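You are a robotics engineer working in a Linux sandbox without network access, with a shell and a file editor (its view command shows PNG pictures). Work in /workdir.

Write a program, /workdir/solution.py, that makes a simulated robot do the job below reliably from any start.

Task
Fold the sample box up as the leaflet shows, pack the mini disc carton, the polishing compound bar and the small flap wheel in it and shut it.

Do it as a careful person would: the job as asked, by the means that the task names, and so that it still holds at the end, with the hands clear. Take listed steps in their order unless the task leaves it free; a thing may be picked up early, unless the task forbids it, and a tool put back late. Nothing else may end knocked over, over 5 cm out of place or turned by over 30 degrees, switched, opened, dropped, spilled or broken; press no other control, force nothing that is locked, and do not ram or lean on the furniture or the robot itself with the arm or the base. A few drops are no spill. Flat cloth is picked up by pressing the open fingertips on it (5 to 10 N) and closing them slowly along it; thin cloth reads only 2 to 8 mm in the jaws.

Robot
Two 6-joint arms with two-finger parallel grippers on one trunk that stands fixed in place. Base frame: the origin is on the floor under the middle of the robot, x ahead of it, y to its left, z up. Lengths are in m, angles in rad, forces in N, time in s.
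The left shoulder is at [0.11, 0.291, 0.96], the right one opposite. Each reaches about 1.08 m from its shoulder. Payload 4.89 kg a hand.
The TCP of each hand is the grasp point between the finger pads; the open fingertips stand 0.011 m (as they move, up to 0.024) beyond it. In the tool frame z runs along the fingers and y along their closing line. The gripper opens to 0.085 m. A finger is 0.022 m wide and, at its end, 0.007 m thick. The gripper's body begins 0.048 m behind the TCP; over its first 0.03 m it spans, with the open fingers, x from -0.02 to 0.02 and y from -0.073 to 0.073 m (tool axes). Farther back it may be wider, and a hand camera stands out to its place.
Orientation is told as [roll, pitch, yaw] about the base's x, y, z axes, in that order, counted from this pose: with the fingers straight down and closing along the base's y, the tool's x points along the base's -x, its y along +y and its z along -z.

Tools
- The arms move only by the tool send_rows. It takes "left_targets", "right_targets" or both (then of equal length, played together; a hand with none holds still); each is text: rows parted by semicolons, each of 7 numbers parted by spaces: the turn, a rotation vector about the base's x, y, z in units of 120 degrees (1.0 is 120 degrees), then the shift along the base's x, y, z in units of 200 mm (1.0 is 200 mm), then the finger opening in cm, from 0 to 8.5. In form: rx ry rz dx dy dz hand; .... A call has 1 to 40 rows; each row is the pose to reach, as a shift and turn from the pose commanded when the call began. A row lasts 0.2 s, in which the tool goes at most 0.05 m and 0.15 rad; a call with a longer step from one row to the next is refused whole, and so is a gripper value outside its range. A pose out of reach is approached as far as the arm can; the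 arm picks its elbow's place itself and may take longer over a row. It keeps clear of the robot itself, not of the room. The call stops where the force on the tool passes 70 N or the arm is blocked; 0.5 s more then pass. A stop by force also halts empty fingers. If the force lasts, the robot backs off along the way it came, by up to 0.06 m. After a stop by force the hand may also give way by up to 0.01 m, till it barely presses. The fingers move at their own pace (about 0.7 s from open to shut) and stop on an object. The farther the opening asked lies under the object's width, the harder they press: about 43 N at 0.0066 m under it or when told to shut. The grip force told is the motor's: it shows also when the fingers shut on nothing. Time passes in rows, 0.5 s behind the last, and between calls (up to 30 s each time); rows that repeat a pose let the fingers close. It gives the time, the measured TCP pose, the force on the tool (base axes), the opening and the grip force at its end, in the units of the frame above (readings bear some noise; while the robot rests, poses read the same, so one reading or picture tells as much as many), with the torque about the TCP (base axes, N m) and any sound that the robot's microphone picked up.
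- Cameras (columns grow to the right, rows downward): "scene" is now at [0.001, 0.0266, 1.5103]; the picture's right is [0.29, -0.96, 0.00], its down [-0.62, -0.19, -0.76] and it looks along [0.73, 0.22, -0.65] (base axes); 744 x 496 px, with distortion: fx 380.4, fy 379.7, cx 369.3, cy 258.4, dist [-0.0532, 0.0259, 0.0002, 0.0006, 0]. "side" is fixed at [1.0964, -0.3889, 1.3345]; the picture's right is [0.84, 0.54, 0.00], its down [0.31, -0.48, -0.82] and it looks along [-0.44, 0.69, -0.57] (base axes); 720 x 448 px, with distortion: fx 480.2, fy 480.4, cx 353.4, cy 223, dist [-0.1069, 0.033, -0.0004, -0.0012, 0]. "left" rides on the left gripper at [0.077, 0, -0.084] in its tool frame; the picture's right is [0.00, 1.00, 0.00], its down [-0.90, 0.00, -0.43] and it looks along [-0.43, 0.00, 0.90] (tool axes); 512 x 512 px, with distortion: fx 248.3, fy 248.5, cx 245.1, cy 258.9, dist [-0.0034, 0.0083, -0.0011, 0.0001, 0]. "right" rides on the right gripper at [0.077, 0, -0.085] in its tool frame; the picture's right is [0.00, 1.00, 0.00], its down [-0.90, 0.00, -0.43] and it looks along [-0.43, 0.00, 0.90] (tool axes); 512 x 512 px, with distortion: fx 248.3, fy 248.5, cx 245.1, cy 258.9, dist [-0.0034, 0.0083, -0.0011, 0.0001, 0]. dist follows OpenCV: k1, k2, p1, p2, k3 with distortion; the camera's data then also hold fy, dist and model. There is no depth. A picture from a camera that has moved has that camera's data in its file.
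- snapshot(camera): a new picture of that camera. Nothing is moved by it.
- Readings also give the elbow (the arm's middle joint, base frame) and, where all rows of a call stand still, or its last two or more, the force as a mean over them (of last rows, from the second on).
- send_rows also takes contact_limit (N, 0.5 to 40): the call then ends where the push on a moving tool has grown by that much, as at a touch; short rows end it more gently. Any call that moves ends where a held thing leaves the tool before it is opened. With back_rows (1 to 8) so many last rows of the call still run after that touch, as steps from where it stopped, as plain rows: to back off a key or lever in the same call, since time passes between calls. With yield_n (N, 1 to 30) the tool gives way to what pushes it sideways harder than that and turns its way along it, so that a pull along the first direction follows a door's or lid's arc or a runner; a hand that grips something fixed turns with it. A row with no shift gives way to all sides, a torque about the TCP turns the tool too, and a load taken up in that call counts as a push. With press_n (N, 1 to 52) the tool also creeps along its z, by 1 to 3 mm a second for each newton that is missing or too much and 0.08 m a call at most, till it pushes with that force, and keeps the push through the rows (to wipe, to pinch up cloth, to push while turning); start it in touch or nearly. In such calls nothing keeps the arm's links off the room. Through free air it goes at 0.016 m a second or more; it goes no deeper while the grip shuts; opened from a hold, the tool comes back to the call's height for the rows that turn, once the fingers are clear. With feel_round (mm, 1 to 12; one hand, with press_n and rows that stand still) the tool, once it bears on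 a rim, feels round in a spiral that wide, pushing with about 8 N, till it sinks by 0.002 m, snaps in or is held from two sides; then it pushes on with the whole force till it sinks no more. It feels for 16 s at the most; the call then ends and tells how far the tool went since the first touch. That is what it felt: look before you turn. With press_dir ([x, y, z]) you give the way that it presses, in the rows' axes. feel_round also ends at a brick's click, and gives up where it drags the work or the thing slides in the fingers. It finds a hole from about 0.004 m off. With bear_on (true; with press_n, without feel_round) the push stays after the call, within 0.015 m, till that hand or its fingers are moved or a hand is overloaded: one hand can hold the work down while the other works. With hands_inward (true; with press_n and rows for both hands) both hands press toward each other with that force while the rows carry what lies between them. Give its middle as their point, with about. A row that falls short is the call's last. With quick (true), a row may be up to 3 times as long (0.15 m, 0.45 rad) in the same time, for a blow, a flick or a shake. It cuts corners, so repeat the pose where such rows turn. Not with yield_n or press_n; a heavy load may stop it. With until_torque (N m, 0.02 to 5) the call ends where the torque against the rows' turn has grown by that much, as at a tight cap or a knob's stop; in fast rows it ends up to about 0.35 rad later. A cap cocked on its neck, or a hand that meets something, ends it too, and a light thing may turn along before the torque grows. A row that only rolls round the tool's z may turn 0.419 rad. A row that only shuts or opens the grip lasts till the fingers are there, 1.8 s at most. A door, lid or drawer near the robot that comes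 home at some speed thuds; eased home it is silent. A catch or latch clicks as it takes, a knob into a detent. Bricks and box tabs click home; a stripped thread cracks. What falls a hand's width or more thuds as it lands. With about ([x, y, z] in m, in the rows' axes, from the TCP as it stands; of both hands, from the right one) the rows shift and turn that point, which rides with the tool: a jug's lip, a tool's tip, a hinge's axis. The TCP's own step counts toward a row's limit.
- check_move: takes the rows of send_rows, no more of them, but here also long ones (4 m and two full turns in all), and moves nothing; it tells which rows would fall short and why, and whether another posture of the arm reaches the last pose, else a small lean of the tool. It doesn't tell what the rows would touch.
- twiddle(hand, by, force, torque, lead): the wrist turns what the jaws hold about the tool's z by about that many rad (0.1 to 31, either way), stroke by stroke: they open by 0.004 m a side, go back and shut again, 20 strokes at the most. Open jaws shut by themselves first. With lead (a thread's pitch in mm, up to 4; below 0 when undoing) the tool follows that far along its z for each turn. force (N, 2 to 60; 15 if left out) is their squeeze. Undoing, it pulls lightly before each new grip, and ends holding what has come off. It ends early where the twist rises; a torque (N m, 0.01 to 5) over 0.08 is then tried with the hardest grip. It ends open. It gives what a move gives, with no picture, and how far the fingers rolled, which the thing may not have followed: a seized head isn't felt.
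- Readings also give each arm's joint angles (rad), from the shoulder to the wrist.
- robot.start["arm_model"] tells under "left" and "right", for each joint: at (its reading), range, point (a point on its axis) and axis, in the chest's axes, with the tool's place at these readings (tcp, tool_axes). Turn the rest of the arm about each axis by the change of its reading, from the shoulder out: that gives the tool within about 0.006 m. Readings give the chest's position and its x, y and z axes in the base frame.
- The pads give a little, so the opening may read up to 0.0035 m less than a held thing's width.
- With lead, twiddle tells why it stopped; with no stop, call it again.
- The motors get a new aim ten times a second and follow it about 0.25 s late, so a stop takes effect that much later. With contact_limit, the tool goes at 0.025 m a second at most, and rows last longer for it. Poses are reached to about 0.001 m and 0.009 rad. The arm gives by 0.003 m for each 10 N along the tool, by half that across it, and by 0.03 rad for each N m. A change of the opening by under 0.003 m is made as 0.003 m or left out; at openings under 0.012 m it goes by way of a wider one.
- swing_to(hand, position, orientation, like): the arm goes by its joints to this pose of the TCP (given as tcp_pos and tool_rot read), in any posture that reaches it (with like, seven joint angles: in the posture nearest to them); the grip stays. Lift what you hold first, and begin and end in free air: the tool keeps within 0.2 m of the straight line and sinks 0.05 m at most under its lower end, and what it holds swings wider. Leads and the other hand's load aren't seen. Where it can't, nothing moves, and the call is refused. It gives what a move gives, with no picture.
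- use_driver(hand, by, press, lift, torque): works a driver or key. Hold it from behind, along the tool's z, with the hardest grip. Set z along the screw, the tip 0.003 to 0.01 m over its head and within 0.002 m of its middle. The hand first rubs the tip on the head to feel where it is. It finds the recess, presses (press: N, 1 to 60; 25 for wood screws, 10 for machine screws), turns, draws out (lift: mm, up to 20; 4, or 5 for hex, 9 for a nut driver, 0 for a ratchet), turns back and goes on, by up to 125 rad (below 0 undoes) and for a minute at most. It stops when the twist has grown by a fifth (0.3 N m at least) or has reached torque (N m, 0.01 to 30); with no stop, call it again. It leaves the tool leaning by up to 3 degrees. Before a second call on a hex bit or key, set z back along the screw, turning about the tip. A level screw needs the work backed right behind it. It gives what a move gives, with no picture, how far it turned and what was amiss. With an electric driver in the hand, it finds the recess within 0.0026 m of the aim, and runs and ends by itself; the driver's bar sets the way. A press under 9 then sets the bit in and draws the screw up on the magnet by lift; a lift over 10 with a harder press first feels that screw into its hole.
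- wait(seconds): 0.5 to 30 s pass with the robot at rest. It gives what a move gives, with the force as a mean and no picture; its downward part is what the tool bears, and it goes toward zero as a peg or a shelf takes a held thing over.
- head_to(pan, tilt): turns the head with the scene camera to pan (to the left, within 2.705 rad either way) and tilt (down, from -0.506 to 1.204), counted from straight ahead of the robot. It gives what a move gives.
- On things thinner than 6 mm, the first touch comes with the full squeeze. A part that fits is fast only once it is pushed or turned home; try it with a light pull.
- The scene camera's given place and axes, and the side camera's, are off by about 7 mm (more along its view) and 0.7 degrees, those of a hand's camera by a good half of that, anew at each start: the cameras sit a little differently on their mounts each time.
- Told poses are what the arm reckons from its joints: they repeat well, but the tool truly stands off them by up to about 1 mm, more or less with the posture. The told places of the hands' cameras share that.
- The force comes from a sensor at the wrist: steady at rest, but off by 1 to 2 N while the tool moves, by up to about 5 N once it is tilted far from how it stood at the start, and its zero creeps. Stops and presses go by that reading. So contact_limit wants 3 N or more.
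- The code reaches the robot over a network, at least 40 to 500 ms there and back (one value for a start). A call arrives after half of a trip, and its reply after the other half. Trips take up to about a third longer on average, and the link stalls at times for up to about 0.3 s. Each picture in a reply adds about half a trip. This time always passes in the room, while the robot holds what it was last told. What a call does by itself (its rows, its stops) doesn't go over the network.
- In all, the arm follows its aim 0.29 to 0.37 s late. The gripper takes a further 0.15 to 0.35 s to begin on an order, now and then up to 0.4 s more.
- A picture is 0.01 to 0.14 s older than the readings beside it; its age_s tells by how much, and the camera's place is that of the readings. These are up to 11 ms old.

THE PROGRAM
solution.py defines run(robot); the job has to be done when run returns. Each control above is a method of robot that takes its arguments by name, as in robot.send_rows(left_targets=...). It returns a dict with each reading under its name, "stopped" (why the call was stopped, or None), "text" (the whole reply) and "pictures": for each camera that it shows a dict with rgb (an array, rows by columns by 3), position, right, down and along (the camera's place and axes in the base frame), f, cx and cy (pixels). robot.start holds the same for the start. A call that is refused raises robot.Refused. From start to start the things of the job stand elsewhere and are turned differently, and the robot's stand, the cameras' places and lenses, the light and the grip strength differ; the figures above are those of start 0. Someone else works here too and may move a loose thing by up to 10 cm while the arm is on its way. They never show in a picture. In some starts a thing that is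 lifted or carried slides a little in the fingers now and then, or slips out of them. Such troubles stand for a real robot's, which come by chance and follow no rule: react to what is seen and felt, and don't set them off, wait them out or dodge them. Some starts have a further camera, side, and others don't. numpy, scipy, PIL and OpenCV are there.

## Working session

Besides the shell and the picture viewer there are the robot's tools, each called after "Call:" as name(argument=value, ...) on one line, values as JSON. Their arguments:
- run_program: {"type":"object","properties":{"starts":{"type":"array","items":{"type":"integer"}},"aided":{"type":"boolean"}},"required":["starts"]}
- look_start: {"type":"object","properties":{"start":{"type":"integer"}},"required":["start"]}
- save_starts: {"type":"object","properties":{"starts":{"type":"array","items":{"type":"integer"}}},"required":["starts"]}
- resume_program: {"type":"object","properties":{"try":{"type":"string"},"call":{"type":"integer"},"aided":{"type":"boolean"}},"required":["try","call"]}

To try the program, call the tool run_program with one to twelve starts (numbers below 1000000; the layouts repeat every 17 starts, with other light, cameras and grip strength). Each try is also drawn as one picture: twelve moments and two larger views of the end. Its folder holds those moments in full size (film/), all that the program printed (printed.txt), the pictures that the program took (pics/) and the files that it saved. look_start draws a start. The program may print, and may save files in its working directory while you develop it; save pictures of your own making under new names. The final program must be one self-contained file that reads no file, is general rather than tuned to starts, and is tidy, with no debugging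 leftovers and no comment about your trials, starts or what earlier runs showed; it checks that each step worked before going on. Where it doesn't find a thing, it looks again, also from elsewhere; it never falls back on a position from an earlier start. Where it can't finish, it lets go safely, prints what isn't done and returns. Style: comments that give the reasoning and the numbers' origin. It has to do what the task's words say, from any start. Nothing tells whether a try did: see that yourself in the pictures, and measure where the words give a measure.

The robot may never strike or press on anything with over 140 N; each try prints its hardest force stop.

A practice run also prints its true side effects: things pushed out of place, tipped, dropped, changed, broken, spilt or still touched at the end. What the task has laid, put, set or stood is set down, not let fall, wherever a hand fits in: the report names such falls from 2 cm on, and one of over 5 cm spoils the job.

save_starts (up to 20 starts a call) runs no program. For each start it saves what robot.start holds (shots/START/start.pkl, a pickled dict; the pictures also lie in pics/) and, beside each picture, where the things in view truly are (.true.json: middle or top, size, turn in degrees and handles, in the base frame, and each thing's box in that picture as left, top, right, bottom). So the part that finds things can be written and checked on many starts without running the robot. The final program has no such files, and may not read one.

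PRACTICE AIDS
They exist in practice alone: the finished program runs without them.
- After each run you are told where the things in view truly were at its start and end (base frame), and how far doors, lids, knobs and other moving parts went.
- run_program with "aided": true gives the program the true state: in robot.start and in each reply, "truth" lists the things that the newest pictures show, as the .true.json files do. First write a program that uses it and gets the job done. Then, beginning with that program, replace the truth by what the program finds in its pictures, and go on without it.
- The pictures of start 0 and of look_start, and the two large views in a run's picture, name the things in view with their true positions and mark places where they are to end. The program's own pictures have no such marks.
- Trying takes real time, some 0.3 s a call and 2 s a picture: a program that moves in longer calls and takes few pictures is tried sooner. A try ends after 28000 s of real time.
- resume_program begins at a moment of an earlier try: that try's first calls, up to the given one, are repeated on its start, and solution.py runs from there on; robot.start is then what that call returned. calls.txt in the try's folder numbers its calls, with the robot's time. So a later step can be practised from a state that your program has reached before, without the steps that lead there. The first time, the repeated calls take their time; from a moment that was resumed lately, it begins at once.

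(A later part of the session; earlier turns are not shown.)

```bash
cd /workdir; cat src/e_job.py
```

```text
# ---------------------------------------------------------------- the job

BENCH = 0.74      # a usual bench height; only the first guess, until pictures and touch tell
CLEAR = 140       # fingertips travel this high (mm), above every standing wall
INSET = 0.088     # the base's middle this far from the table's edge lets the near panels overhang
SETTING = 8       # seconds in which a crease that is held bent takes most of its set
OFF_CARD = BULGE + 1.9    # from the middle of the pushing tip to the middle of the card, mm

# A flat panel's fold.  spots and attitudes give, for the lift and for the overfold, the
# place along the hinge and the hand's attitude; they keep the hand off the other hand and
# off the standing panels.  The lift pushes on the panel's edge with push (N), the tip up
# to depth (mm) below the table's top where the edge overhangs.  A crease springs back to
# 0.6 of the angle it was held at, so a panel that is to stand at 90 degrees has to be held
# at 150; over is larger still by what the arm gives.  least is what the next steps need.
Fold = namedtuple('Fold', 'name hand width spots attitudes depth push over aim least')
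NEAR_SIDE = Fold('near side', RIGHT, 51.5, (10, 10), ((270, -15, 0), (270, -15, 0)),
                 depth=5, push=12, over=162, aim=90, least=85)
FAR_SIDE = Fold('far side', LEFT, 51.5, (5, 25), ((90, 0, 0), (90, 5, 12)),
                depth=2, push=16, over=158, aim=90, least=85)
# The wings lean in a little, so that they will come down inside the sides.
NEAR_WING = Fold('near wing', RIGHT, 42, (205, 205), ((270, -19, -17), (270, -19, -17)),
                 depth=8, push=10, over=167, aim=97, least=91)
FAR_WING = Fold('far wing', LEFT, 42, (235, 235), ((90, 0, 0), (90, 5, 12)),
                depth=2, push=16, over=167, aim=98, least=91)
# The flap is left leaning out, so that it will press on the inner wall and hold the lid.
# It is worked 25 mm beyond its middle, which leaves the left arm room before its shoulder.
FLAP = Fold('flap', LEFT, 42.5, (25, 25), ((180, 0, 0), (180, 0, 10)),
            depth=2, push=16, over=122, aim=69, least=58)

# Where the other hand pins the card: it leans away from the fold and from the working hand.
# Friction on the table (0.35) and on the tip (0.6) must together outdo the working push,
# so the force (N) is about twice that push.
Hold = namedtuple('Hold', 'hand point attitude force')
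BEHIND_FRONT = Hold(LEFT, (0, 68, CARD), (180, 0, 35), 50)
ON_WALL_TOP = Hold(RIGHT, (0, -91, 45), (270, -15, -32), 25)

Grasp = namedtuple('Grasp', 'hand pose lean')


class Job:
    def __init__(self, robot):
        self.robot, self.arms = robot, Arms(robot)
        self.mounts = {LEFT: np.zeros(6), RIGHT: np.zeros(6)}    # corrections of the hand cameras
        self.tints = {}       # camera -> the table's colour, once seen beside much card
        self.seen = {}        # sample -> where it was last found
        self.box = self.table = None
        self.held = None      # the Hold that now pins the card
        self.lost = False     # whether the last picture failed to match the box

    # ---- poses in the box frame

    def tip(self, point, axes, grip=0.0):
        """The pose that puts the middle of the fingertips at this point."""
        axes = self.box.axes @ axes
        return Pose(self.box.world(point) - axes[:, 2] * finger_length(grip), axes, grip)

    def corner(self, point, axes, side=0):
        """The shut tip's lowest corner at the point's height, its end toward side * Y at its Y."""
        corners = TIP_CORNERS @ axes.T
        offset = vec(0, side * (side * corners[:, 1]).max(), corners[:, 2].min())
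        return self.tip(vec(*point) - offset, axes)

    def ball(self, point, axes):
        """The shut tip taken as a ball, for pushes whose direction keeps changing."""
        return self.tip(point + axes[:, 2] * BULGE, axes)

    def where(self, hand):
        return self.box.local(self.arms.tip(hand))

    # ---- moves

    def rise(self, hand, height=CLEAR):
        """Go straight up.  In free air the measured pose is again the commanded one."""
        if self.held and self.held.hand == hand:
            self.held = None
        gap = height - self.where(hand)[2]
        if gap > 20:
            self.arms.go(hand, shifted(self.arms.aim[hand], UP * gap / 1000))
            self.arms.settle(hand)

    def route(self, hand, pose):
        """Over the top to the pose, ending at rest so that a picture can follow."""
        self.rise(hand)
        low = CLEAR - self.box.local(pose.place + pose.axes[:, 2] * finger_length(pose.grip))[2]
        return [shifted(pose, UP * max(low, 0) / 1000), pose, pose]

    def travel(self, hand, pose):
        return self.arms.go(hand, *self.route(hand, pose))

    def stand_by(self, *hands):
        spots = {LEFT: self.tip((-20, 270, 200), attitude(135, 0, 10)),
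                 RIGHT: self.tip((-110, -250, 200), attitude(210, -15, -10))}
        self.arms.move({hand: self.route(hand, drawn_in(hand, spots[hand])) for hand in hands})

    def park(self, *hands):
        """Out of the other arm's way, in front of the hand's own shoulder."""
        square = turn(UP, self.table.yaw)
        spots = {hand: Pose(SHOULDER[hand] + square @ vec(0.42, 0.04 if hand == LEFT else 0, 0.03),
                            square @ DOWN, 0.0) for hand in hands}
        self.arms.move({hand: self.route(hand, spots[hand]) for hand in hands})

    def touch(self, hand, pose, doubt=0.004):
        """Set the tip down where pose has it touch; returns how much higher (m) it stopped."""
        self.travel(hand, shifted(pose, UP * (doubt + 0.006)))
        self.arms.feel(hand, shifted(pose, -UP * (doubt + 0.003)), pose.place[2] - doubt + 0.0055)
        return self.arms.aim[hand].place[2] - pose.place[2]

    def sight(self, hand, point, axes):
        """Hover over a point of the box and look, for the box may have been moved meanwhile."""
        self.travel(hand, self.corner((point[0], point[1], CLEAR), axes))
        self.look(hand)

    def pinned(self, hold):
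        return (self.held is hold and not self.lost
                and np.linalg.norm((self.where(hold.hand) - hold.point)[:2]) < 25)

    def hold(self, hold):
        if self.pinned(hold):
            return
        if self.held is hold:
            self.stand_by(OTHER[hold.hand])
        axes = attitude(*hold.attitude)
        self.sight(hold.hand, hold.point, axes)
        # Once packing has begun, the samples leave no room for a dragging finger.
        if not self.seen and (self.lost or not self.lies_well(2.5)):
            self.bring_to_edge()
            self.sight(hold.hand, hold.point, axes)
        elif self.lost:
            self.stand_by(RIGHT)
            self.overview()
            self.stand_by(LEFT)
        self.touch(hold.hand, self.corner(hold.point, axes))
        self.arms.press([hold.hand], hold.force, -UP, bear_on=True)
        self.held = hold

    def approach(self, hold, point, axes):
        """Pin the box, and look at it with the working hand over the point."""
        for _ in range(3):
            self.hold(hold)
            self.sight(OTHER[hold.hand], point, axes)
            if self.pinned(hold):
                return
        raise GiveUp('the box does not stay under the holding finger')

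    # ---- looking

    def picture(self, camera):
        picture = self.robot.snapshot(camera=camera)['pictures'][camera]
        view = View(camera, picture, self.tints.get(camera))
        if min(view.card.mean(), view.table.mean()) > 0.05:
            self.tints.setdefault(camera, view.tint)
        view.remount(self.mounts.get(camera, np.zeros(6)))
        return view

    def look(self, hand):
        """Bring the box's place up to date from this hand's camera."""
        view = self.picture(hand)
        box, agree = fit_box([view], self.box)
        if agree < 0.7:
            moved = search_box(view, self.box, 0.13, self.box.yaw + np.arange(-32, 33, 4))[0]
            box, agree = max((box, agree), fit_box([view], moved), key=lambda fit: fit[1])
        self.lost = agree < 0.5
        if not self.lost:
            self.box = box
        return view

    def measure(self, hand, name, lowest=0):
        """The panel's angle as this hand's camera sees it; lowest if it is not made out."""
        angle, score = read_angle(self.look(hand), self.box, name, np.arange(lowest, 120, 1.5))
        self.box.expect(name, *((angle, 2) if score > 0.15 else (lowest, 10)))
        return self.box.angle[name]

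    def find_blank(self):
        """Find the table and the blank with the head, turning it if they are not in view."""
        pan, tilt = self.robot.start['head pan, tilt']
        for look_aside in (0, 0, -0.5, 0.5):
            view = self.picture('scene')
            table = find_table(view, BENCH)
            if table:
                guess = Box(turn(UP, table.yaw) @ vec(table.edge + 0.25, 0, BENCH), 0)
                box, score = search_box(view, guess, 0.7, np.arange(0, 360, 6))
                if score > 0.65:
                    self.box, self.table = fit_box([view], box)[0], table
                    return
            # The arms may hide the blank, so they are spread before the next look.
            spread = {hand: SHOULDER[hand] * vec(1, 1.4, 1) + vec(0.4, 0, 0.1) for hand in OTHER}
            self.arms.move({hand: [Pose(place, DOWN, 0.0)] for hand, place in spread.items()})
            self.robot.head_to(pan=pan + look_aside, tilt=tilt)
        raise GiveUp('the flat box was not found')

    def overview(self):
        """Look at the whole box with the left hand's camera, wherever it has got to."""
        for height in (200, 300):
            square = turn(UP, self.table.yaw - self.box.yaw)
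            above = self.tip(vec(0, 75, height) + square @ vec(30, 0, 0), square @ attitude(180))
            self.travel(LEFT, drawn_in(LEFT, above))
            view = self.picture(LEFT)
            box, score = search_box(view, self.box, 0.15, self.box.yaw + np.arange(-40, 41, 4))
            box, agree = fit_box([view], box, {LEFT: self.mounts[LEFT]})
            if agree > 0.7:
                self.box, self.lost = box, False
                return view
        raise GiveUp('the box was lost from view')

    def refine_table(self, view):
        """From above, the table's dark front face no longer blurs where its top ends."""
        axes = turn(UP, self.table.yaw)
        along = (self.box.centre @ axes)[1] + np.arange(-0.3, 0.4, 0.01)
        depth = self.table.edge + np.arange(-0.04, 0.07, 0.001)
        level = np.full((len(along), len(depth)), self.box.centre[2])
        pixels = view.project(np.stack([*np.meshgrid(depth, along), level], -1) @ axes.T)
        green = view.read(view.table, pixels) > 0.5
        first = green.argmax(1)
        outside = np.arange(len(depth)) < first[:, None] - 3
        good = ((first > 8) & (green.sum(1) > 10) & view.shows(pixels).all(1)
                & ((view.read(view.card, pixels) * outside).sum(1) < 2))
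        if good.sum() > 12:
            points = np.c_[depth[first[good]], along[good]].astype(np.float32)
            dx, dy, x, y = cv2.fitLine(points, cv2.DIST_WELSCH, 0.003, 1e-4, 1e-4).ravel()
            skew = float(np.degrees(np.arctan(-dx / dy)))
            if abs(skew) < 4:
                self.table = self.table._replace(yaw=self.table.yaw + skew,
                                                 edge=x * cos(skew) + y * sin(skew))

    def calibrate(self):
        """Fit the hand cameras' mounts on the flat blank.

        A mount's error turns with the hand while the blank stays, so views from three
        headings of each hand tell the two apart.
        """
        views = []
        for hand, spots in (
                (LEFT, (((30, 75, 200), (180, 0, 0)), ((0, 20, 220), (90, 0, 15)),
                        ((-20, 110, 220), (260, -10, 0)))),
                (RIGHT, (((-70, 20, 200), (180, -20, 0)), ((-60, 40, 200), (270, -20, -15)),
                         ((-60, -20, 200), (110, -22, 0))))):
            for point, angles in spots:
                self.travel(hand, drawn_in(hand, self.tip(point, attitude(*angles))))
                views.append(self.picture(hand))
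            self.stand_by(hand)
        mounts = dict(self.mounts)
        box, agree = fit_box(views, self.box, mounts, (14, 14, 10, 7, 4, 3, 3))
        if agree > 0.75:
            self.box, self.mounts = box, mounts
        return agree > 0.75

    # ---- bringing the blank to the table's edge

    def work_place(self):
        """The spot along the edge that suits both arms, with the flap still on the table."""
        axes = turn(UP, self.table.yaw)
        depth = self.table.edge + INSET

        def beside(hand, distance):
            shoulder = SHOULDER[hand] @ axes
            aside = np.sqrt(max(distance ** 2 - (depth - shoulder[0]) ** 2, 0.15 ** 2))
            return shoulder[1] + (aside if hand == RIGHT else -aside)

        # The right arm reaches across the box up to 0.97 m; the left one is cramped within 0.53 m.
        along = min(beside(RIGHT, 0.97), beside(LEFT, 0.53), 0.13, self.table.left_end - 0.385)
        return axes @ vec(depth, along, self.box.centre[2])

    def lies_well(self, slack):
        miss = (self.work_place() - self.box.centre) @ turn(UP, self.table.yaw) / slack
        return (abs(miss[0]) < 0.008 and -0.01 < miss[1] < 0.03
                and abs(wrap(self.table.yaw - self.box.yaw)) < 2.5 * slack)

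    def drag(self):
        """Slide the blank with a fingertip on each end; with one, if the right cannot reach."""
        square = turn(UP, self.table.yaw - self.box.yaw)

        def grip_at(hand, point, camera, leans, lean_y):
            for lean in leans:
                axes = square @ attitude(camera, lean, lean_y)
                pose = self.corner(point, axes)
                if reachable(hand, pose, shifted(pose, UP * CLEAR / 1000)):
                    return {hand: (point, axes)}
            return {}

        on_base = (-40, -60, CARD) if self.box.angle['near side'] < 30 else (-10, -20, CARD)
        grips = grip_at(RIGHT, on_base, 190, range(-15, -36, -5), -10)
        left_spot = (0, 230, CARD) if grips else (0, 40, CARD)     # on the lid, or in the middle
        grips = {**grip_at(LEFT, left_spot, 150, range(5, -36, -5), 10), **grips}
        if LEFT not in grips:
            raise GiveUp('the box lies out of reach')
        self.sight(LEFT, *grips[LEFT])
        for hand, grip in grips.items():
            higher = self.touch(hand, self.corner(*grip), 3 * self.box.level_spread + 0.003)
            if self.box.level_spread > 0.001:
                self.box.centre[2] += higher
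                self.box.level_spread = 0.0003
        # The card lags the fingers by a tenth or more, and by 3 mm as the arms give.
        start, axes = self.box, turn(UP, self.table.yaw)
        miss = (self.work_place() - start.centre) @ axes
        way = axes @ (miss + np.clip(miss * 0.12 + 0.003 * unit(miss), -0.012, 0.02))
        swing = wrap(self.table.yaw - start.yaw) * 1.12 * (RIGHT in grips)
        # The fingertips grip the card better than the table does, so it follows them.
        self.arms.press(list(grips), 15, -UP)
        spots = {hand: self.where(hand) for hand in grips}
        count = int(max(np.linalg.norm(way) / 0.012, abs(swing) / 1.7)) + 1
        paths, self.box = {hand: [] for hand in grips}, start.copy()
        for k in range(1, count + 1):
            self.box.centre = start.centre + way * k / count
            self.box.yaw = start.yaw + swing * k / count
            for hand in grips:
                by = self.box.world(spots[hand]) - self.arms.tip(hand)
                paths[hand].append(shifted(self.arms.aim[hand], by))
        self.arms.move(paths, press_n=15, press_dir=[0, 0, -1])
        self.arms.settle(*grips)
        self.stand_by(*grips)

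    def bring_to_edge(self):
        self.stand_by(RIGHT)
        for attempt in range(8):
            self.refine_table(self.overview())
            if self.lies_well(1 + max(attempt - 2, 0) / 4) and self.box.level_spread < 0.001:
                return self.stand_by(LEFT)
            self.drag()
        raise GiveUp('the box could not be laid along the table\'s edge')

    def place_blank(self):
        for _ in range(2):
            self.bring_to_edge()
            if self.calibrate():
                return
        raise GiveUp('the blank does not match its cutting pattern')

    # ---- sides, wings and flap

    @staticmethod
    def fold_axes(fold, phase):
        """The point on the hinge at which the finger works, the way out, and the attitude."""
        panel = PANELS[fold.name]
        along = vec(abs(panel.outward[1]), abs(panel.outward[0]), 0)
        hinge = panel.hinge + along * fold.spots[phase]
        return hinge, panel.outward, attitude(*fold.attitudes[phase])

    def lift_edge(self, hand, hinge, outward, axes, width, push, depth=2):
        """Push on a flat panel's edge and carry it up by friction, to 50 degrees.

        The tip stands on the table or, where the panel overhangs it, that much deeper.
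        """
        def at(r, z):
            return self.tip(vec(hinge[0], hinge[1], z) + outward * (r + TIP_HALF), axes)

        self.arms.go(hand, at(width + 8, 12))
        on_table = self.corner((0, 0, 0), axes).place[2] + 0.0012
        self.arms.feel(hand, at(width + 8, -depth), on_table, force=4)
        low = self.where(hand)[2]
        self.arms.press([hand], push, -self.box.axes @ outward)
        pressed_in = width - ((self.where(hand) - hinge) @ outward - TIP_HALF)
        # The arc shrinks a little so that the push lasts; done quickly, the edge does not creep.
        arc = [at((width - a / 25) * cos(a) - pressed_in, low + (width - 3 - a / 25) * sin(a))
               for a in range(10, 51, 10)]
        self.arms.go(hand, *arc)
        top = width * sin(50) + 2
        self.arms.go(hand, at(width * cos(50) + 14, top), at(width + 12, top), step=0.025)
        self.arms.settle(hand)

    def overfold(self, hand, hinge, outward, axes, width, end):
        """Push a raised panel over to the angle end, and hold it there while the crease sets."""
        def at(a, radius=width - 9):
            point = (hinge + (outward * cos(a) + UP * sin(a)) * radius
                     + (outward * sin(a) - UP * cos(a)) * OFF_CARD)
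            point[2] = max(point[2], BULGE + 2 + 11 * abs(axes[2, 0]))    # 2 mm over the table
            return self.ball(point, axes)

        self.arms.go(hand, at(15, width + 13))
        if self.arms.go(hand, *(at(a) for a in [*np.arange(30, end, 8), end]), step=0.012):
            self.arms.wait(SETTING)
            # The finger goes back with the panel, so that it does not snap out from under it.
            self.arms.go(hand, *(at(a) for a in np.arange(end, 0.5 * end - 5, -10)), step=0.015)
        self.rise(hand)

    def fold_up(self, fold, hold):
        hand, name, over = fold.hand, fold.name, fold.over
        hinge, outward, axes = self.fold_axes(fold, 0)
        for _ in range(4):
            self.approach(hold, hinge + outward * (fold.width + 12), axes)
            if self.box.angle[name] < 30:
                self.lift_edge(hand, hinge, outward, axes, fold.width, fold.push, fold.depth)
            else:
                self.arms.go(hand, self.tip(hinge + outward * (fold.width + 12) + UP * 40, axes))
            self.overfold(hand, *self.fold_axes(fold, 1), fold.width, over)
            self.travel(hand, self.tip(hinge + outward * (fold.width - 10) + UP * 130, axes))
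            self.box.expect(name, fold.aim, 4)
            # Folded over, a side lays its ears on the blank and bends them outward.
            for ear in (other for other in HINGES if PANELS[other].parent == name):
                self.box.expect(ear, -35, 6)
            angle = self.measure(hand, name)
            if angle >= fold.least:
                return
            if angle > 45:
                over = min(over + (fold.aim - angle) / 0.6, 174)
        raise GiveUp('the %s does not stand up' % name)

    def fold_sides(self):
        self.fold_up(NEAR_SIDE, Hold(LEFT, (52, 0, CARD), (70, 20, 22), 35))
        self.stand_by(RIGHT)
        self.stand_by(LEFT)
        self.fold_up(FAR_SIDE, Hold(RIGHT, (-26, -5, CARD), (183, -24, -12), 35))
        self.stand_by(LEFT)

    # ---- ears

    def fold_ear(self, name, hand, angles, hold):
        side, end = PANELS[PANELS[name].parent], PANELS[name]
        hinge, outward, inward = side.hinge + end.hinge * vec(0, 1, 0), end.outward, -side.outward
        axes, over = attitude(*angles), 150

        def at(a, gap=OFF_CARD):
            # A push high up would tip the side inward and dig the ear's corner into the blank,
            # so the finger starts low and far out, and rises while that corner is about to touch.
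            radius, height = np.interp(a, (35, 75), (48, 42)), np.interp(a, (0, 55), (25, 35))
            return (hinge + (outward * cos(a) + inward * sin(a)) * radius
                    + (outward * sin(a) - inward * cos(a)) * gap + UP * height)

        for _ in range(4):
            self.approach(hold, at(-35, 22), axes)
            self.arms.go(hand, self.ball(at(-35, 22), axes))
            # An ear gives to 2 N; a snagged one would drag the box along.
            if self.arms.go(hand, *(self.ball(at(a), axes) for a in [*range(-30, over, 10), over]),
                            step=0.012, contact_limit=8):
                self.arms.wait(SETTING)
                back = [self.ball(at(a), axes) for a in range(over, 65, -10)]
                self.arms.go(hand, *back, step=0.015)
            self.travel(hand, self.corner(at(60) * vec(1, 1, 0) + UP * CLEAR, axes))
            self.box.expect(name, 88, 4)
            angle = self.measure(hand, name, -45)
            if angle >= 80:
                return
            if angle > 45:
                over = int(min(over + (88 - angle) / 0.6, 162))
        raise GiveUp('the %s does not stay folded in' % name)

    def fold_ears(self):
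        hold = Hold(RIGHT, (-24, -5, CARD), (180, -30, -3), 25)
        self.fold_ear('far back ear', LEFT, (150, 0, 10), hold)
        self.fold_ear('far front ear', LEFT, (75, 2, 3), hold)
        self.stand_by(LEFT)
        hold = Hold(RIGHT, (-10, -55, CARD), (165, -18, -25), 25)
        self.fold_ear('near back ear', LEFT, (180, 4, 10), hold)
        self.stand_by(LEFT, RIGHT)
        hold = Hold(LEFT, (0, 32, CARD), (180, 0, 26), 35)
        self.fold_ear('near front ear', RIGHT, (185, -12, -12), hold)

    # ---- front wall and inner wall

    def slide(self, hand, poses, step, limit=40):
        """Go through the poses a few at a time, and stop where the card jams."""
        for first in range(0, len(poses), 2):
            if not self.arms.go(hand, *poses[first:first + 2], step=step):
                return False
            if np.linalg.norm(self.arms.force(hand)) > limit:
                return False
        return True

    def raise_front(self):
        """Stand the front wall up and crease the wall's top over the ears."""
        axes = attitude(180, -18, 0)

        def at(y, z):
            return self.corner((0, y, z), axes, 1)

        self.approach(BEHIND_FRONT, (0, -205), axes)
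        if self.box.angle['front wall'] < 20:
            # The outermost hinge is the softest, so the first lift turns about that one.
            self.lift_edge(RIGHT, vec(0, -141, 0), vec(0, -1, 0), axes, width=53, push=14)
        # The tip slips under the raised edge, then circles the front hinge 5 mm inside that edge.
        self.arms.go(RIGHT, at(-208, 40), at(-208, 1.5), at(-192, 1.5), step=0.015)
        self.arms.go(RIGHT, *(at(-BACK_Y - 103 * cos(a), 103 * sin(a) - 11)
                              for a in (8, 14, 20, 26, 32, 40, 48, 56, 64, 72, 80)), step=0.015)
        # Pushing down close to the hinge folds the top without driving the ears in.
        path = ((-88, 88), (-78, 79), (-72, 73), (-67, 68), (-64, 62), (-62, 56), (-61, 50),
                (-60, 44), (-58, 38))
        if self.slide(RIGHT, [at(y, z) for y, z in path], 0.004):
            self.arms.wait(6)
        self.arms.go(RIGHT, at(-58, 60), at(-62, 80), at(-90, 105), at(-130, 125), step=0.015)
        self.arms.settle(RIGHT)
        self.expect_front(52, 58, 16, spread=8)

    def tuck_front(self, extra):
        """Roll the inner wall down and push it, low down, until its tabs drop into their slots.

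        The tabs scrape over the floor, which takes some 20 N.  The wall is home at
        Y = -81; the path goes on from there by what the arm and the box give.
        """
        axes = attitude(270, -18, 6)

        def at(y, z):
            return self.corner((0, y, z), axes, -1)

        self.approach(BEHIND_FRONT, (0, -140), axes)
        self.arms.go(RIGHT, at(-140, 100), at(-125, 85), step=0.02)
        path = ((-110, 72), (-95, 63), (-82, 57), (-70, 48), (-60, 37), (-54, 27), (-54, 17),
                (-58, 9), (-63, 5), (-68, 5), (-73, 6), (-78, 7), (-83, 8), (-88, 9), (-92, 9.5),
                (-96 - extra, 10))
        self.slide(RIGHT, [at(y, z) for y, z in path], 0.004)
        self.arms.go(RIGHT, at(-60, 14), at(-50, 80), step=0.01)
        self.arms.settle(RIGHT)
        self.travel(RIGHT, at(-50, CLEAR))
        self.expect_front(90, 85, 95, spread=2)

    def expect_front(self, *angles, spread):
        for name, angle in zip(('front wall', 'wall top', 'inner wall'), angles):
            self.box.expect(name, angle, spread)

    def fold_front(self):
        for attempt in range(4):
            if attempt % 2 == 0:
                self.raise_front()
                if self.measure(RIGHT, 'front wall') < 25:
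                    self.expect_front(0, 0, 5, spread=8)
                    self.raise_front()
            self.tuck_front(2 * attempt)
            # Unless the tabs hold it, the wall springs back to about 50 degrees.
            if self.measure(RIGHT, 'front wall') > 78:
                break
            self.expect_front(50, 60, 45, spread=8)
        else:
            raise GiveUp('the front wall does not lock')
        # A push on the wall's top seats the tabs fully.
        self.touch(RIGHT, self.corner((0, -83, 54), attitude(270, -15, 0)), 0.006)
        self.arms.press([RIGHT], 25, -UP)
        for name in (name for name in HINGES if 'back wall' not in lineage(name)):
            self.box.expect(name, 90, 1)
        self.stand_by(RIGHT, LEFT)

    def fold_wings(self):
        self.fold_up(NEAR_WING, Hold(LEFT, (17, 285, CARD), (157, 12, 25), 45))
        self.stand_by(RIGHT)
        self.stand_by(LEFT)
        hold = Hold(RIGHT, (-10, 200, CARD), (178, -31, -18), 35)
        self.fold_up(FAR_WING, hold)
        self.fold_up(FLAP, hold)
        self.stand_by(LEFT, RIGHT)
```

```bash
cd /workdir; cat src/a_base.py src/b_view.py
```

```text
"""Fold the sample box, pack the three samples and shut the lid.

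Shut fingertips fold the card while the other hand pins it to the table.  A model of
the blank is fitted to the hand cameras' pictures before every fold (where is the box?)
and after it (did the panel stay up?).

Box frame, in mm: origin on the table under the middle of the base, X away from the
table's near edge, Y toward the lid, Z up.  Panel angles are in degrees, 0 being flat.
"""
import itertools
from collections import namedtuple

import cv2
import numpy as np
from scipy.spatial.transform import Rotation

LEFT, RIGHT = 'left', 'right'
OTHER = {LEFT: RIGHT, RIGHT: LEFT}
UP = np.array([0.0, 0.0, 1.0])


class GiveUp(Exception):
    """A step could not be done, even on repeating it."""


def vec(*values):
    return np.array(values, float)


def unit(v):
    return v / np.linalg.norm(v, axis=-1, keepdims=True)


def sin(degrees):
    return np.sin(np.radians(degrees))


def cos(degrees):
    return np.cos(np.radians(degrees))


def turn(axis, degrees):
    return Rotation.from_rotvec(np.radians(degrees) * np.asarray(axis, float)).as_matrix()


def heading(v):
    return np.degrees(np.arctan2(v[1], v[0]))


def wrap(degrees, period=360):
    return (degrees + period / 2) % period - period / 2


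# ---------------------------------------------------------------- the blank

CARD = 2.7        # thickness; the hinges lie in the middle of the card
BACK_Y = 86.5     # the back hinge; the front hinge lies opposite

Panel = namedtuple('Panel', 'parent hinge outward outline')


def make_panels():
    """The cutting pattern as measured on the flat blank; parents come first."""
    def panel(parent, hinge, outward, outline):
        corners = np.array(outline, float)
        if cv2.contourArea(corners.astype(np.float32), True) < 0:
            corners = corners[::-1]
        return Panel(parent, vec(*hinge, CARD / 2), vec(*outward, 0), corners)

    def strip(half0, y0, half1, y1):
        return [(-half0, y0), (half0, y0), (half1, y1), (-half1, y1)]

    panels = {
        'base': panel(None, (0, 0), (0, 0), strip(91.5, -86.5, 91.5, 86.5)),
        'front wall': panel('base', (0, -86.5), (0, -1), strip(92.5, -86.5, 92.5, -137.7)),
        'wall top': panel('front wall', (0, -137.7), (0, -1), strip(89, -137.7, 89, -144.3)),
        'inner wall': panel('wall top', (0, -144.3), (0, -1), strip(88.5, -144.3, 85, -194.5)),
        'back wall': panel('base', (0, 86.5), (0, 1), strip(92, 86.5, 92, 137.7)),
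        'lid': panel('back wall', (0, 137.7), (0, 1), strip(88, 137.7, 88, 300.5)),
        'flap': panel('lid', (0, 300.5), (0, 1), strip(82, 300.5, 70, 343)),
    }
    wing = [(87, 143), (97, 146), (107, 154), (116, 165), (123, 177), (129, 191),
            (129, 277), (87, 293)]
    for s, name in ((-1, 'near'), (1, 'far')):
        panels[name + ' side'] = panel(
            'base', (s * 91.5, 0), (s, 0),
            [(s * 91.5, -83), (s * 143, -83), (s * 143, 83), (s * 91.5, 83)])
        for t, end, tip in ((-1, 'front', 143), (1, 'back', 141)):
            ear = [(94.5, 83), (141, 83), (141, tip - 20), (131, tip), (94.5, tip)]
            panels['%s %s ear' % (name, end)] = panel(
                name + ' side', (0, t * 83), (0, t), [(s * x, t * y) for x, y in ear])
        panels[name + ' wing'] = panel('lid', (s * 87, 0), (s, 0), [(s * x, y) for x, y in wing])
    return panels


PANELS = make_panels()
HINGES = [name for name in PANELS if name != 'base']


def lineage(name):
    """The panel and all panels between it and the base."""
    return [] if name == 'base' else [name] + lineage(PANELS[name].parent)


def rim_points(corners, spacing=4.0):
    """Points along a counterclockwise outline, off its corners, and their outward normals."""
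    points, normals = [], []
    for a, b in zip(corners, np.roll(corners, -1, 0)):
        count = max(1, int(np.linalg.norm(b - a) / spacing) - 1)
        along = unit(b - a)
        points += [a + (b - a) * (k + 1) / (count + 1) for k in range(count)]
        normals += [(along[1], -along[0], 0)] * count
    return np.c_[points, np.full(len(points), CARD / 2)], np.array(normals)


RIMS = {name: rim_points(panel.outline) for name, panel in PANELS.items()}


class Box:
    """What is known of the box: its place and every hinge's angle, each with a spread."""

    def __init__(self, centre, yaw):
        self.centre, self.yaw = vec(*centre), yaw
        self.angle = dict.fromkeys(HINGES, 0.0)
        self.spread = dict.fromkeys(HINGES, 0.1)
        self.level_spread = 0.006    # of the table's height (m), until a finger has felt it

    def copy(self):
        other = Box(self.centre, self.yaw)
        other.angle, other.spread = dict(self.angle), dict(self.spread)
        other.level_spread = self.level_spread
        return other

    def expect(self, name, angle, spread):
        self.angle[name], self.spread[name] = float(angle), spread

    @property
    def axes(self):
        return turn(UP, self.yaw)

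    def world(self, points):
        return self.centre + np.asarray(points, float) @ self.axes.T / 1000

    def local(self, points):
        return (np.asarray(points, float) - self.centre) @ self.axes * 1000

    def frames(self):
        """For each panel the turn and shift that take the flat pattern to the box frame."""
        frames = {'base': (np.eye(3), np.zeros(3))}
        for name in HINGES:
            panel = PANELS[name]
            rot, shift = frames[panel.parent]
            fold = turn(np.cross(panel.outward, UP), self.angle[name])
            frames[name] = rot @ fold, rot @ (panel.hinge - fold @ panel.hinge) + shift
        return frames

    def first_hit(self, eye, targets):
        """Share of the way from eye to each target at which card is met (inf: never)."""
        nearest = np.full(len(targets), np.inf)
        for name, (rot, shift) in self.frames().items():
            start, way = (eye - shift) @ rot, (targets - eye) @ rot
            share = (CARD / 2 - start[2]) / np.where(abs(way[:, 2]) < 1e-6, 1e-6, way[:, 2])
            spot = start[:2] + way[:, :2] * share[:, None]
            corners = PANELS[name].outline
            sides = unit(np.roll(corners, -1, 0) - corners)
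            inward = np.c_[-sides[:, 1], sides[:, 0]]
            inside = (spot @ inward.T - (corners * inward).sum(1)).min(1) > 0
            nearest = np.where(inside & (share > 0), np.minimum(nearest, share), nearest)
        return nearest


# ---------------------------------------------------------------- pictures

def block(size):
    return np.ones((size, size), np.uint8)


def with_margin(shape, size):
    """A template that rewards a match inside the shape and punishes one in a band around it."""
    return 2.0 * shape.astype(np.float32) - cv2.dilate(shape, block(size))


def table_tint(red, blue):
    """The green top's colour among these log ratios, in a picture that also shows card.

    A camera's cast shifts all colours alike, by up to about 0.15.  So the top is the common
    greenish colour that has another common one, the card's, 0.33 redder and 0.13 less blue.
    """
    reds, blues = np.arange(-0.4, 0.36, 0.01), np.arange(-0.46, 0.06, 0.01)
    counts = cv2.GaussianBlur(np.histogram2d(red, blue, (reds, blues))[0], (0, 0), 1.5)
    paired = counts[:-33, 13:] * counts[33:, :-13]
    row, column = np.unravel_index(paired.argmax(), paired.shape)
    return reds[row] + 0.005, blues[column + 13] + 0.005


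class View:
    """A picture and its camera.  Colours are log ratios taken against the green table
    top in the same picture, which removes the camera's brightness and cast."""

    def __init__(self, camera, picture, tint=None):
        self.camera = camera
        self.told_eye = vec(*picture['position'])
        self.told_axes = np.array([picture['right'], picture['down'], picture['along']], float)
        self.lens = np.array([[picture['f'], 0, picture['cx']],
                              [0, picture.get('fy', picture['f']), picture['cy']], [0, 0, 1.0]])
        self.dist = vec(*picture.get('dist', [0] * 5))
        self.remount(np.zeros(6))
        logs = np.log(cv2.GaussianBlur(picture['rgb'].astype(np.float32), (0, 0), 0.8) + 6)
        red, blue = logs[..., 0] - logs[..., 1], logs[..., 2] - logs[..., 1]
        self.light = logs[..., 1].copy()
        bright = self.light > np.log(50)
        tint = tint or table_tint(red[bright], blue[bright])
        # Glare and shade change the top's colour by a few hundredths from picture to picture.
        green = bright & (abs(red - tint[0]) < 0.08) & (abs(blue - tint[1]) < 0.08)
        if green.sum() > 1500:
            tint = np.median(red[green]), np.median(blue[green])
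        self.tint = tint
        self.red, self.blue = red - np.float32(tint[0]), blue - np.float32(tint[1])
        # Red over blue is 0 on the table, about 0.22 on the floor and 0.46 on the card.
        self.warm = self.red - self.blue
        lit = self.light > np.log(35)
        self.card = lit & (self.warm > 0.35) & (self.warm < 0.85) & (self.red > 0.27)
        self.table = lit & (abs(self.red) < 0.1) & (abs(self.blue) < 0.11)

    def remount(self, mount):
        """Correct the told place by a shift (m) and a turn (rad) in the camera's own axes."""
        self.eye = self.told_eye + mount[:3] @ self.told_axes
        self.axes = Rotation.from_rotvec(mount[3:]).as_matrix().T @ self.told_axes

    def project(self, points):
        """Pixels of world points; those behind or far beside the camera land far outside."""
        c = (np.asarray(points, float) - self.eye) @ self.axes.T
        depth = np.maximum(c[..., 2], 1e-3)
        x, y = np.clip(c[..., 0] / depth, -2, 2), np.clip(c[..., 1] / depth, -2, 2)
        k1, k2, p1, p2, k3 = self.dist
        r2 = x * x + y * y
        gain = 1 + r2 * (k1 + r2 * (k2 + r2 * k3))
        bent = np.stack([x * gain + 2 * p1 * x * y + p2 * (r2 + 2 * x * x),
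                         y * gain + 2 * p2 * x * y + p1 * (r2 + 2 * y * y)], -1)
        pixels = bent * self.lens.diagonal()[:2] + self.lens[:2, 2]
        return np.where((c[..., 2:] > 0.02) & (r2[..., None] < 3.5), pixels, -1e4)

    def shows(self, pixels, margin=3):
        height, width = self.light.shape
        return ((pixels > margin) & (pixels < vec(width, height) - 1 - margin)).all(-1)

    @staticmethod
    def read(image, pixels):
        """Interpolated values of the image at an (n, m, 2) array of pixels; 0 outside."""
        if not pixels.size:
            return np.zeros(pixels.shape[:2], np.float32)
        return cv2.remap(np.asarray(image, np.float32), pixels.astype(np.float32), None,
                         cv2.INTER_LINEAR)

    def from_above(self, image, middle, half, cell):
        """The image laid on the level of middle: rows run along world y, columns along x."""
        steps = np.arange(-half, half + cell / 2, cell)
        x, y = np.meshgrid(middle[0] + steps, middle[1] + steps)
        return self.read(image, self.project(np.stack([x, y, np.full_like(x, middle[2])], -1)))


Edges = namedtuple('Edges', 'point pixel across gradient panel outer')


def visible_edges(view, box, chosen=dict.fromkeys(PANELS, slice(None))):
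    """The chosen rim points (panel -> index) that the card does not hide from the camera.

    across is the picture's direction out of the panel, gradient the pixels that the
    edge moves that way per metre, and outer tells that no card lies behind the edge.
    """
    frames, eye = box.frames(), box.local(view.eye)
    points, planes, panels = [], [], []
    for name, index in chosen.items():
        rot, shift = frames[name]
        rim, outward = RIMS[name][0][index] @ rot.T + shift, RIMS[name][1][index] @ rot.T
        plane = unit(np.cross(np.cross(outward, rot[:, 2]), rim - eye))
        plane *= np.where((plane * outward).sum(1) < 0, -1, 1)[:, None]
        # Of the card's two faces, the one that stands out farther makes the contour.
        points.append(rim + np.tanh(4 * plane @ rot[:, 2])[:, None] * rot[:, 2] * CARD / 2)
        planes.append(plane)
        panels += [name] * len(rim)
    points, planes = np.vstack(points), np.vstack(planes)
    world, normals = box.world(points), planes @ box.axes.T
    pixels = view.project(world)
    step = view.project(world + normals * 1e-3) - pixels
    gain = np.maximum(np.linalg.norm(step, axis=1, keepdims=True), 1e-6)
    distance = np.linalg.norm(points - eye, axis=1)
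    behind = box.first_hit(eye, points + planes * 0.3)
    keep = view.shows(pixels, 5) & ((behind - 1) * distance > -2.5)
    outer = np.isinf(behind)
    for aside in (2, 5):
        outer &= np.isinf(box.first_hit(eye, points + planes * aside))
    parts = world, pixels, step / gain, normals * gain * 1e3, np.array(panels), outer
    return Edges(*(part[keep] for part in parts))


def match_contour(view, edges, reach):
    """For each edge point the offset (px) at which the card ends, and whether one was found."""
    offsets = np.arange(-reach - 3, reach + 3.1, 0.5)
    pixels = edges.pixel[:, None] + edges.across[:, None] * offsets[:, None]
    warm, light = view.read(view.warm, pixels), view.read(view.light, pixels)
    inner, beyond = warm[:, :-12], warm[:, 12:]
    drop = warm[:, 4:-8] - warm[:, 8:-4]
    # A dark thing beyond the card is a finger in front of it, not its edge.
    real = ((inner > 0.33) & (inner - beyond > 0.14) & (light[:, 12:] > light[:, :-12] - 1.0)
            & view.shows(pixels[:, :-12], 0) & view.shows(pixels[:, 12:], 0))
    rank = np.where(real, drop / (1 + (offsets[6:-6] / reach) ** 2), 0)
    best, rows = rank.argmax(1), np.arange(len(rank))
    # The edge lies at the middle of the fall in warmth around the best place.
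    around = best[:, None] + 6 + np.arange(-4, 5)
    fall = np.maximum(warm[rows[:, None], around - 1] - warm[rows[:, None], around + 1], 1e-4) ** 2
    return (fall * offsets[around]).sum(1) / fall.sum(1), rank[rows, best] > 0.06


def fit_box(views, box, mounts=None, reaches=(12, 12, 7, 4, 3)):
    """Fit the box's place and its loose hinges to the card's contour in the views.

    With mounts (camera -> correction) those cameras' mounts are fitted too.  Returns
    the fitted box and the share of the contour in plain view that agrees with it.
    """
    start, box, cameras = box, box.copy(), list(mounts or ())
    # The priors hold what a picture cannot tell.  The mounts' come from the robot's data.
    spread = np.r_[0.01, 0.01, np.radians([3] + [box.spread[name] for name in HINGES]),
                   np.tile([0.004] * 3 + [0.008] * 3, len(cameras))]
    agree = 0.0
    for reach in reaches:
        frames, rows, misses, plain = box.frames(), [], [], 0
        for view in views:
            if view.camera in cameras:
                view.remount(mounts[view.camera])
            edges = visible_edges(view, box)
            edges = Edges(*(part[edges.outer] for part in edges))
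            miss, found = match_contour(view, edges, reach)
            beside = edges.pixel[:, None] + edges.across[:, None] * vec(-4, 4)[:, None]
            clear = view.read(view.card | view.table, beside).min(1) > 0.5
            plain += (clear | found & (abs(miss) < 1.5)).sum()
            g, p = edges.gradient[found], edges.point[found]
            columns = [g[:, 0], g[:, 1], np.cross(p - box.centre, g)[:, 2]]
            for name in HINGES:
                panel, (rot, shift) = PANELS[name], frames[name]
                axis = box.axes @ rot @ np.cross(panel.outward, UP)
                moved = np.isin(edges.panel[found], [n for n in HINGES if name in lineage(n)])
                lever = p - box.world(rot @ panel.hinge + shift)
                columns.append(moved * (np.cross(lever, g) @ axis))
            for camera in cameras:
                own = -1.0 * (camera == view.camera)
                columns += [*(own * g @ view.axes.T).T,
                            *(own * np.cross(p - view.eye, g) @ view.axes.T).T]
            rows.append(np.stack(columns, 1))
            misses.append(miss[found])
        rows, misses = np.vstack(rows), np.concatenate(misses)
        if len(misses) < 25:
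            return start, 0.0
        gone = np.concatenate([(box.centre - start.centre)[:2], np.radians(
            [box.yaw - start.yaw] + [box.angle[name] - start.angle[name] for name in HINGES]),
            *(mounts[camera] for camera in cameras)])
        left = misses
        for scale in (reach, reach / 2, reach / 4, reach / 4):
            # Neighbouring points share their errors, so each counts as good to 2 px only.
            weight = 0.25 / (1 + (left / scale) ** 2) ** 2
            step = np.linalg.solve(rows.T * weight @ rows + np.diag(spread ** -2.0),
                                   rows.T * weight @ misses - gone / spread ** 2)
            left = misses - rows @ step
        box.centre[:2] += step[:2]
        box.yaw += np.degrees(step[2])
        for k, name in enumerate(HINGES):
            box.angle[name] += np.degrees(step[3 + k])
        for camera, change in zip(cameras, step[3 + len(HINGES):].reshape(-1, 6)):
            mounts[camera] = mounts[camera] + change
        agree = (abs(left) < 1.5).sum() / max(plain, 50)
    return box, agree


def read_angle(view, box, name, angles):
    """The one of these angles at which the panel's rim is seen best, and how well (-1 to 1).

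    A cut edge shows its flutes, and a standing panel is much darker than flat card, so
    the rim is a line of contrast even against card.  Points behind a finger count nothing.
    """
    trial, panel, scores = box.copy(), PANELS[name], []
    contrast = np.maximum(*(cv2.morphologyEx(image, cv2.MORPH_GRADIENT, block(3))
                            for image in (view.light, view.warm)))
    brown, lit = view.warm > 0.33, view.light > np.log(45)
    free = (RIMS[name][0] - panel.hinge) @ panel.outward > 8
    for angle in angles:
        trial.angle[name] = angle
        edges = visible_edges(view, trial, {name: free})
        pixels = edges.pixel[:, None] + edges.across[:, None] * vec(-4, -2, -1, 0, 4)[:, None]
        card, plain = view.read(brown, pixels) > 0.5, view.read(brown | lit, pixels).min(1) > 0.5
        strength = np.clip(view.read(contrast, pixels)[:, 1:4].mean(1) / 0.3, 0, 1)
        wrong = ~card[:, :2].any(1) | edges.outer & card[:, 4]
        votes = np.where(wrong, -0.7, strength - 0.25) * plain
        scores.append(votes.sum() / (plain.sum() + 0.3 * free.sum()))
    scores = np.convolve(np.pad(scores, 1, 'edge'), (0.25, 0.5, 0.25), 'valid')
    return float(angles[scores.argmax()]), scores.max()


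def search_box(view, box, half, yaws):
    """Slide and turn the box's outline over the picture; return the best box and its score."""
    cell, size = 0.005, 80
    seen = view.from_above(view.card * 1.0 - view.table, box.centre, half + size * cell, cell)
    best, best_score = box, -1.0
    for yaw in yaws:
        trial = box.copy()
        trial.yaw = yaw
        shape = np.zeros((2 * size + 1,) * 2, np.uint8)
        for name, (rot, shift) in trial.frames().items():
            outline = PANELS[name].outline
            corners = trial.world(np.c_[outline, np.zeros(len(outline))] @ rot.T + shift)
            rays = corners - view.eye
            rays *= (box.centre[2] - view.eye[2]) / np.minimum(rays[:, 2:], -0.03)
            cells = (view.eye + rays - box.centre)[:, :2] / cell + size
            cv2.fillConvexPoly(shape, np.round(cells * 8).astype(np.int32), 1, shift=3)
        pattern = with_margin(shape, 11)
        scores = cv2.matchTemplate(seen, pattern, cv2.TM_CCORR) / abs(pattern).sum()
        _, score, _, spot = cv2.minMaxLoc(scores)
        if score > best_score:
            trial.centre[:2] += vec(*spot) * cell - half
            best, best_score = trial, score
    return best, best_score


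Table = namedtuple('Table', 'yaw edge left_end')


def find_table(view, z):
    """The green top's near edge: the heading into the table, its distance and its left end."""
    middle, half, cell = vec(0.8, 0, z), 1.1, 0.005
    green = (view.from_above(view.table, middle, half, cell) > 0.5).astype(np.uint8)
    green = cv2.morphologyEx(green, cv2.MORPH_OPEN, block(4))
    card = (view.from_above(view.card, middle, half, cell) > 0.5).astype(np.uint8)
    count, labels = cv2.connectedComponents(cv2.dilate(green | card, block(5)))
    sizes = np.bincount(labels[green > 0], minlength=count)
    if sizes.max() * cell ** 2 < 0.05:
        return None
    top = green * (labels == sizes.argmax())
    rim = top - cv2.erode(top, block(3))
    points = np.argwhere(rim)[:, ::-1] * cell - half + middle[:2]

    def support(yaw):
        depth = points @ vec(cos(yaw), sin(yaw))
        edge = np.percentile(depth, 1)
        return (abs(depth - edge - 0.002) < 0.006).sum() * (edge > 0.25), yaw, edge

    _, yaw, edge = max(support(yaw) for yaw in np.arange(-70, 70.1, 0.5))
    return Table(yaw, edge, np.percentile(points @ vec(-sin(yaw), cos(yaw)), 98))
```

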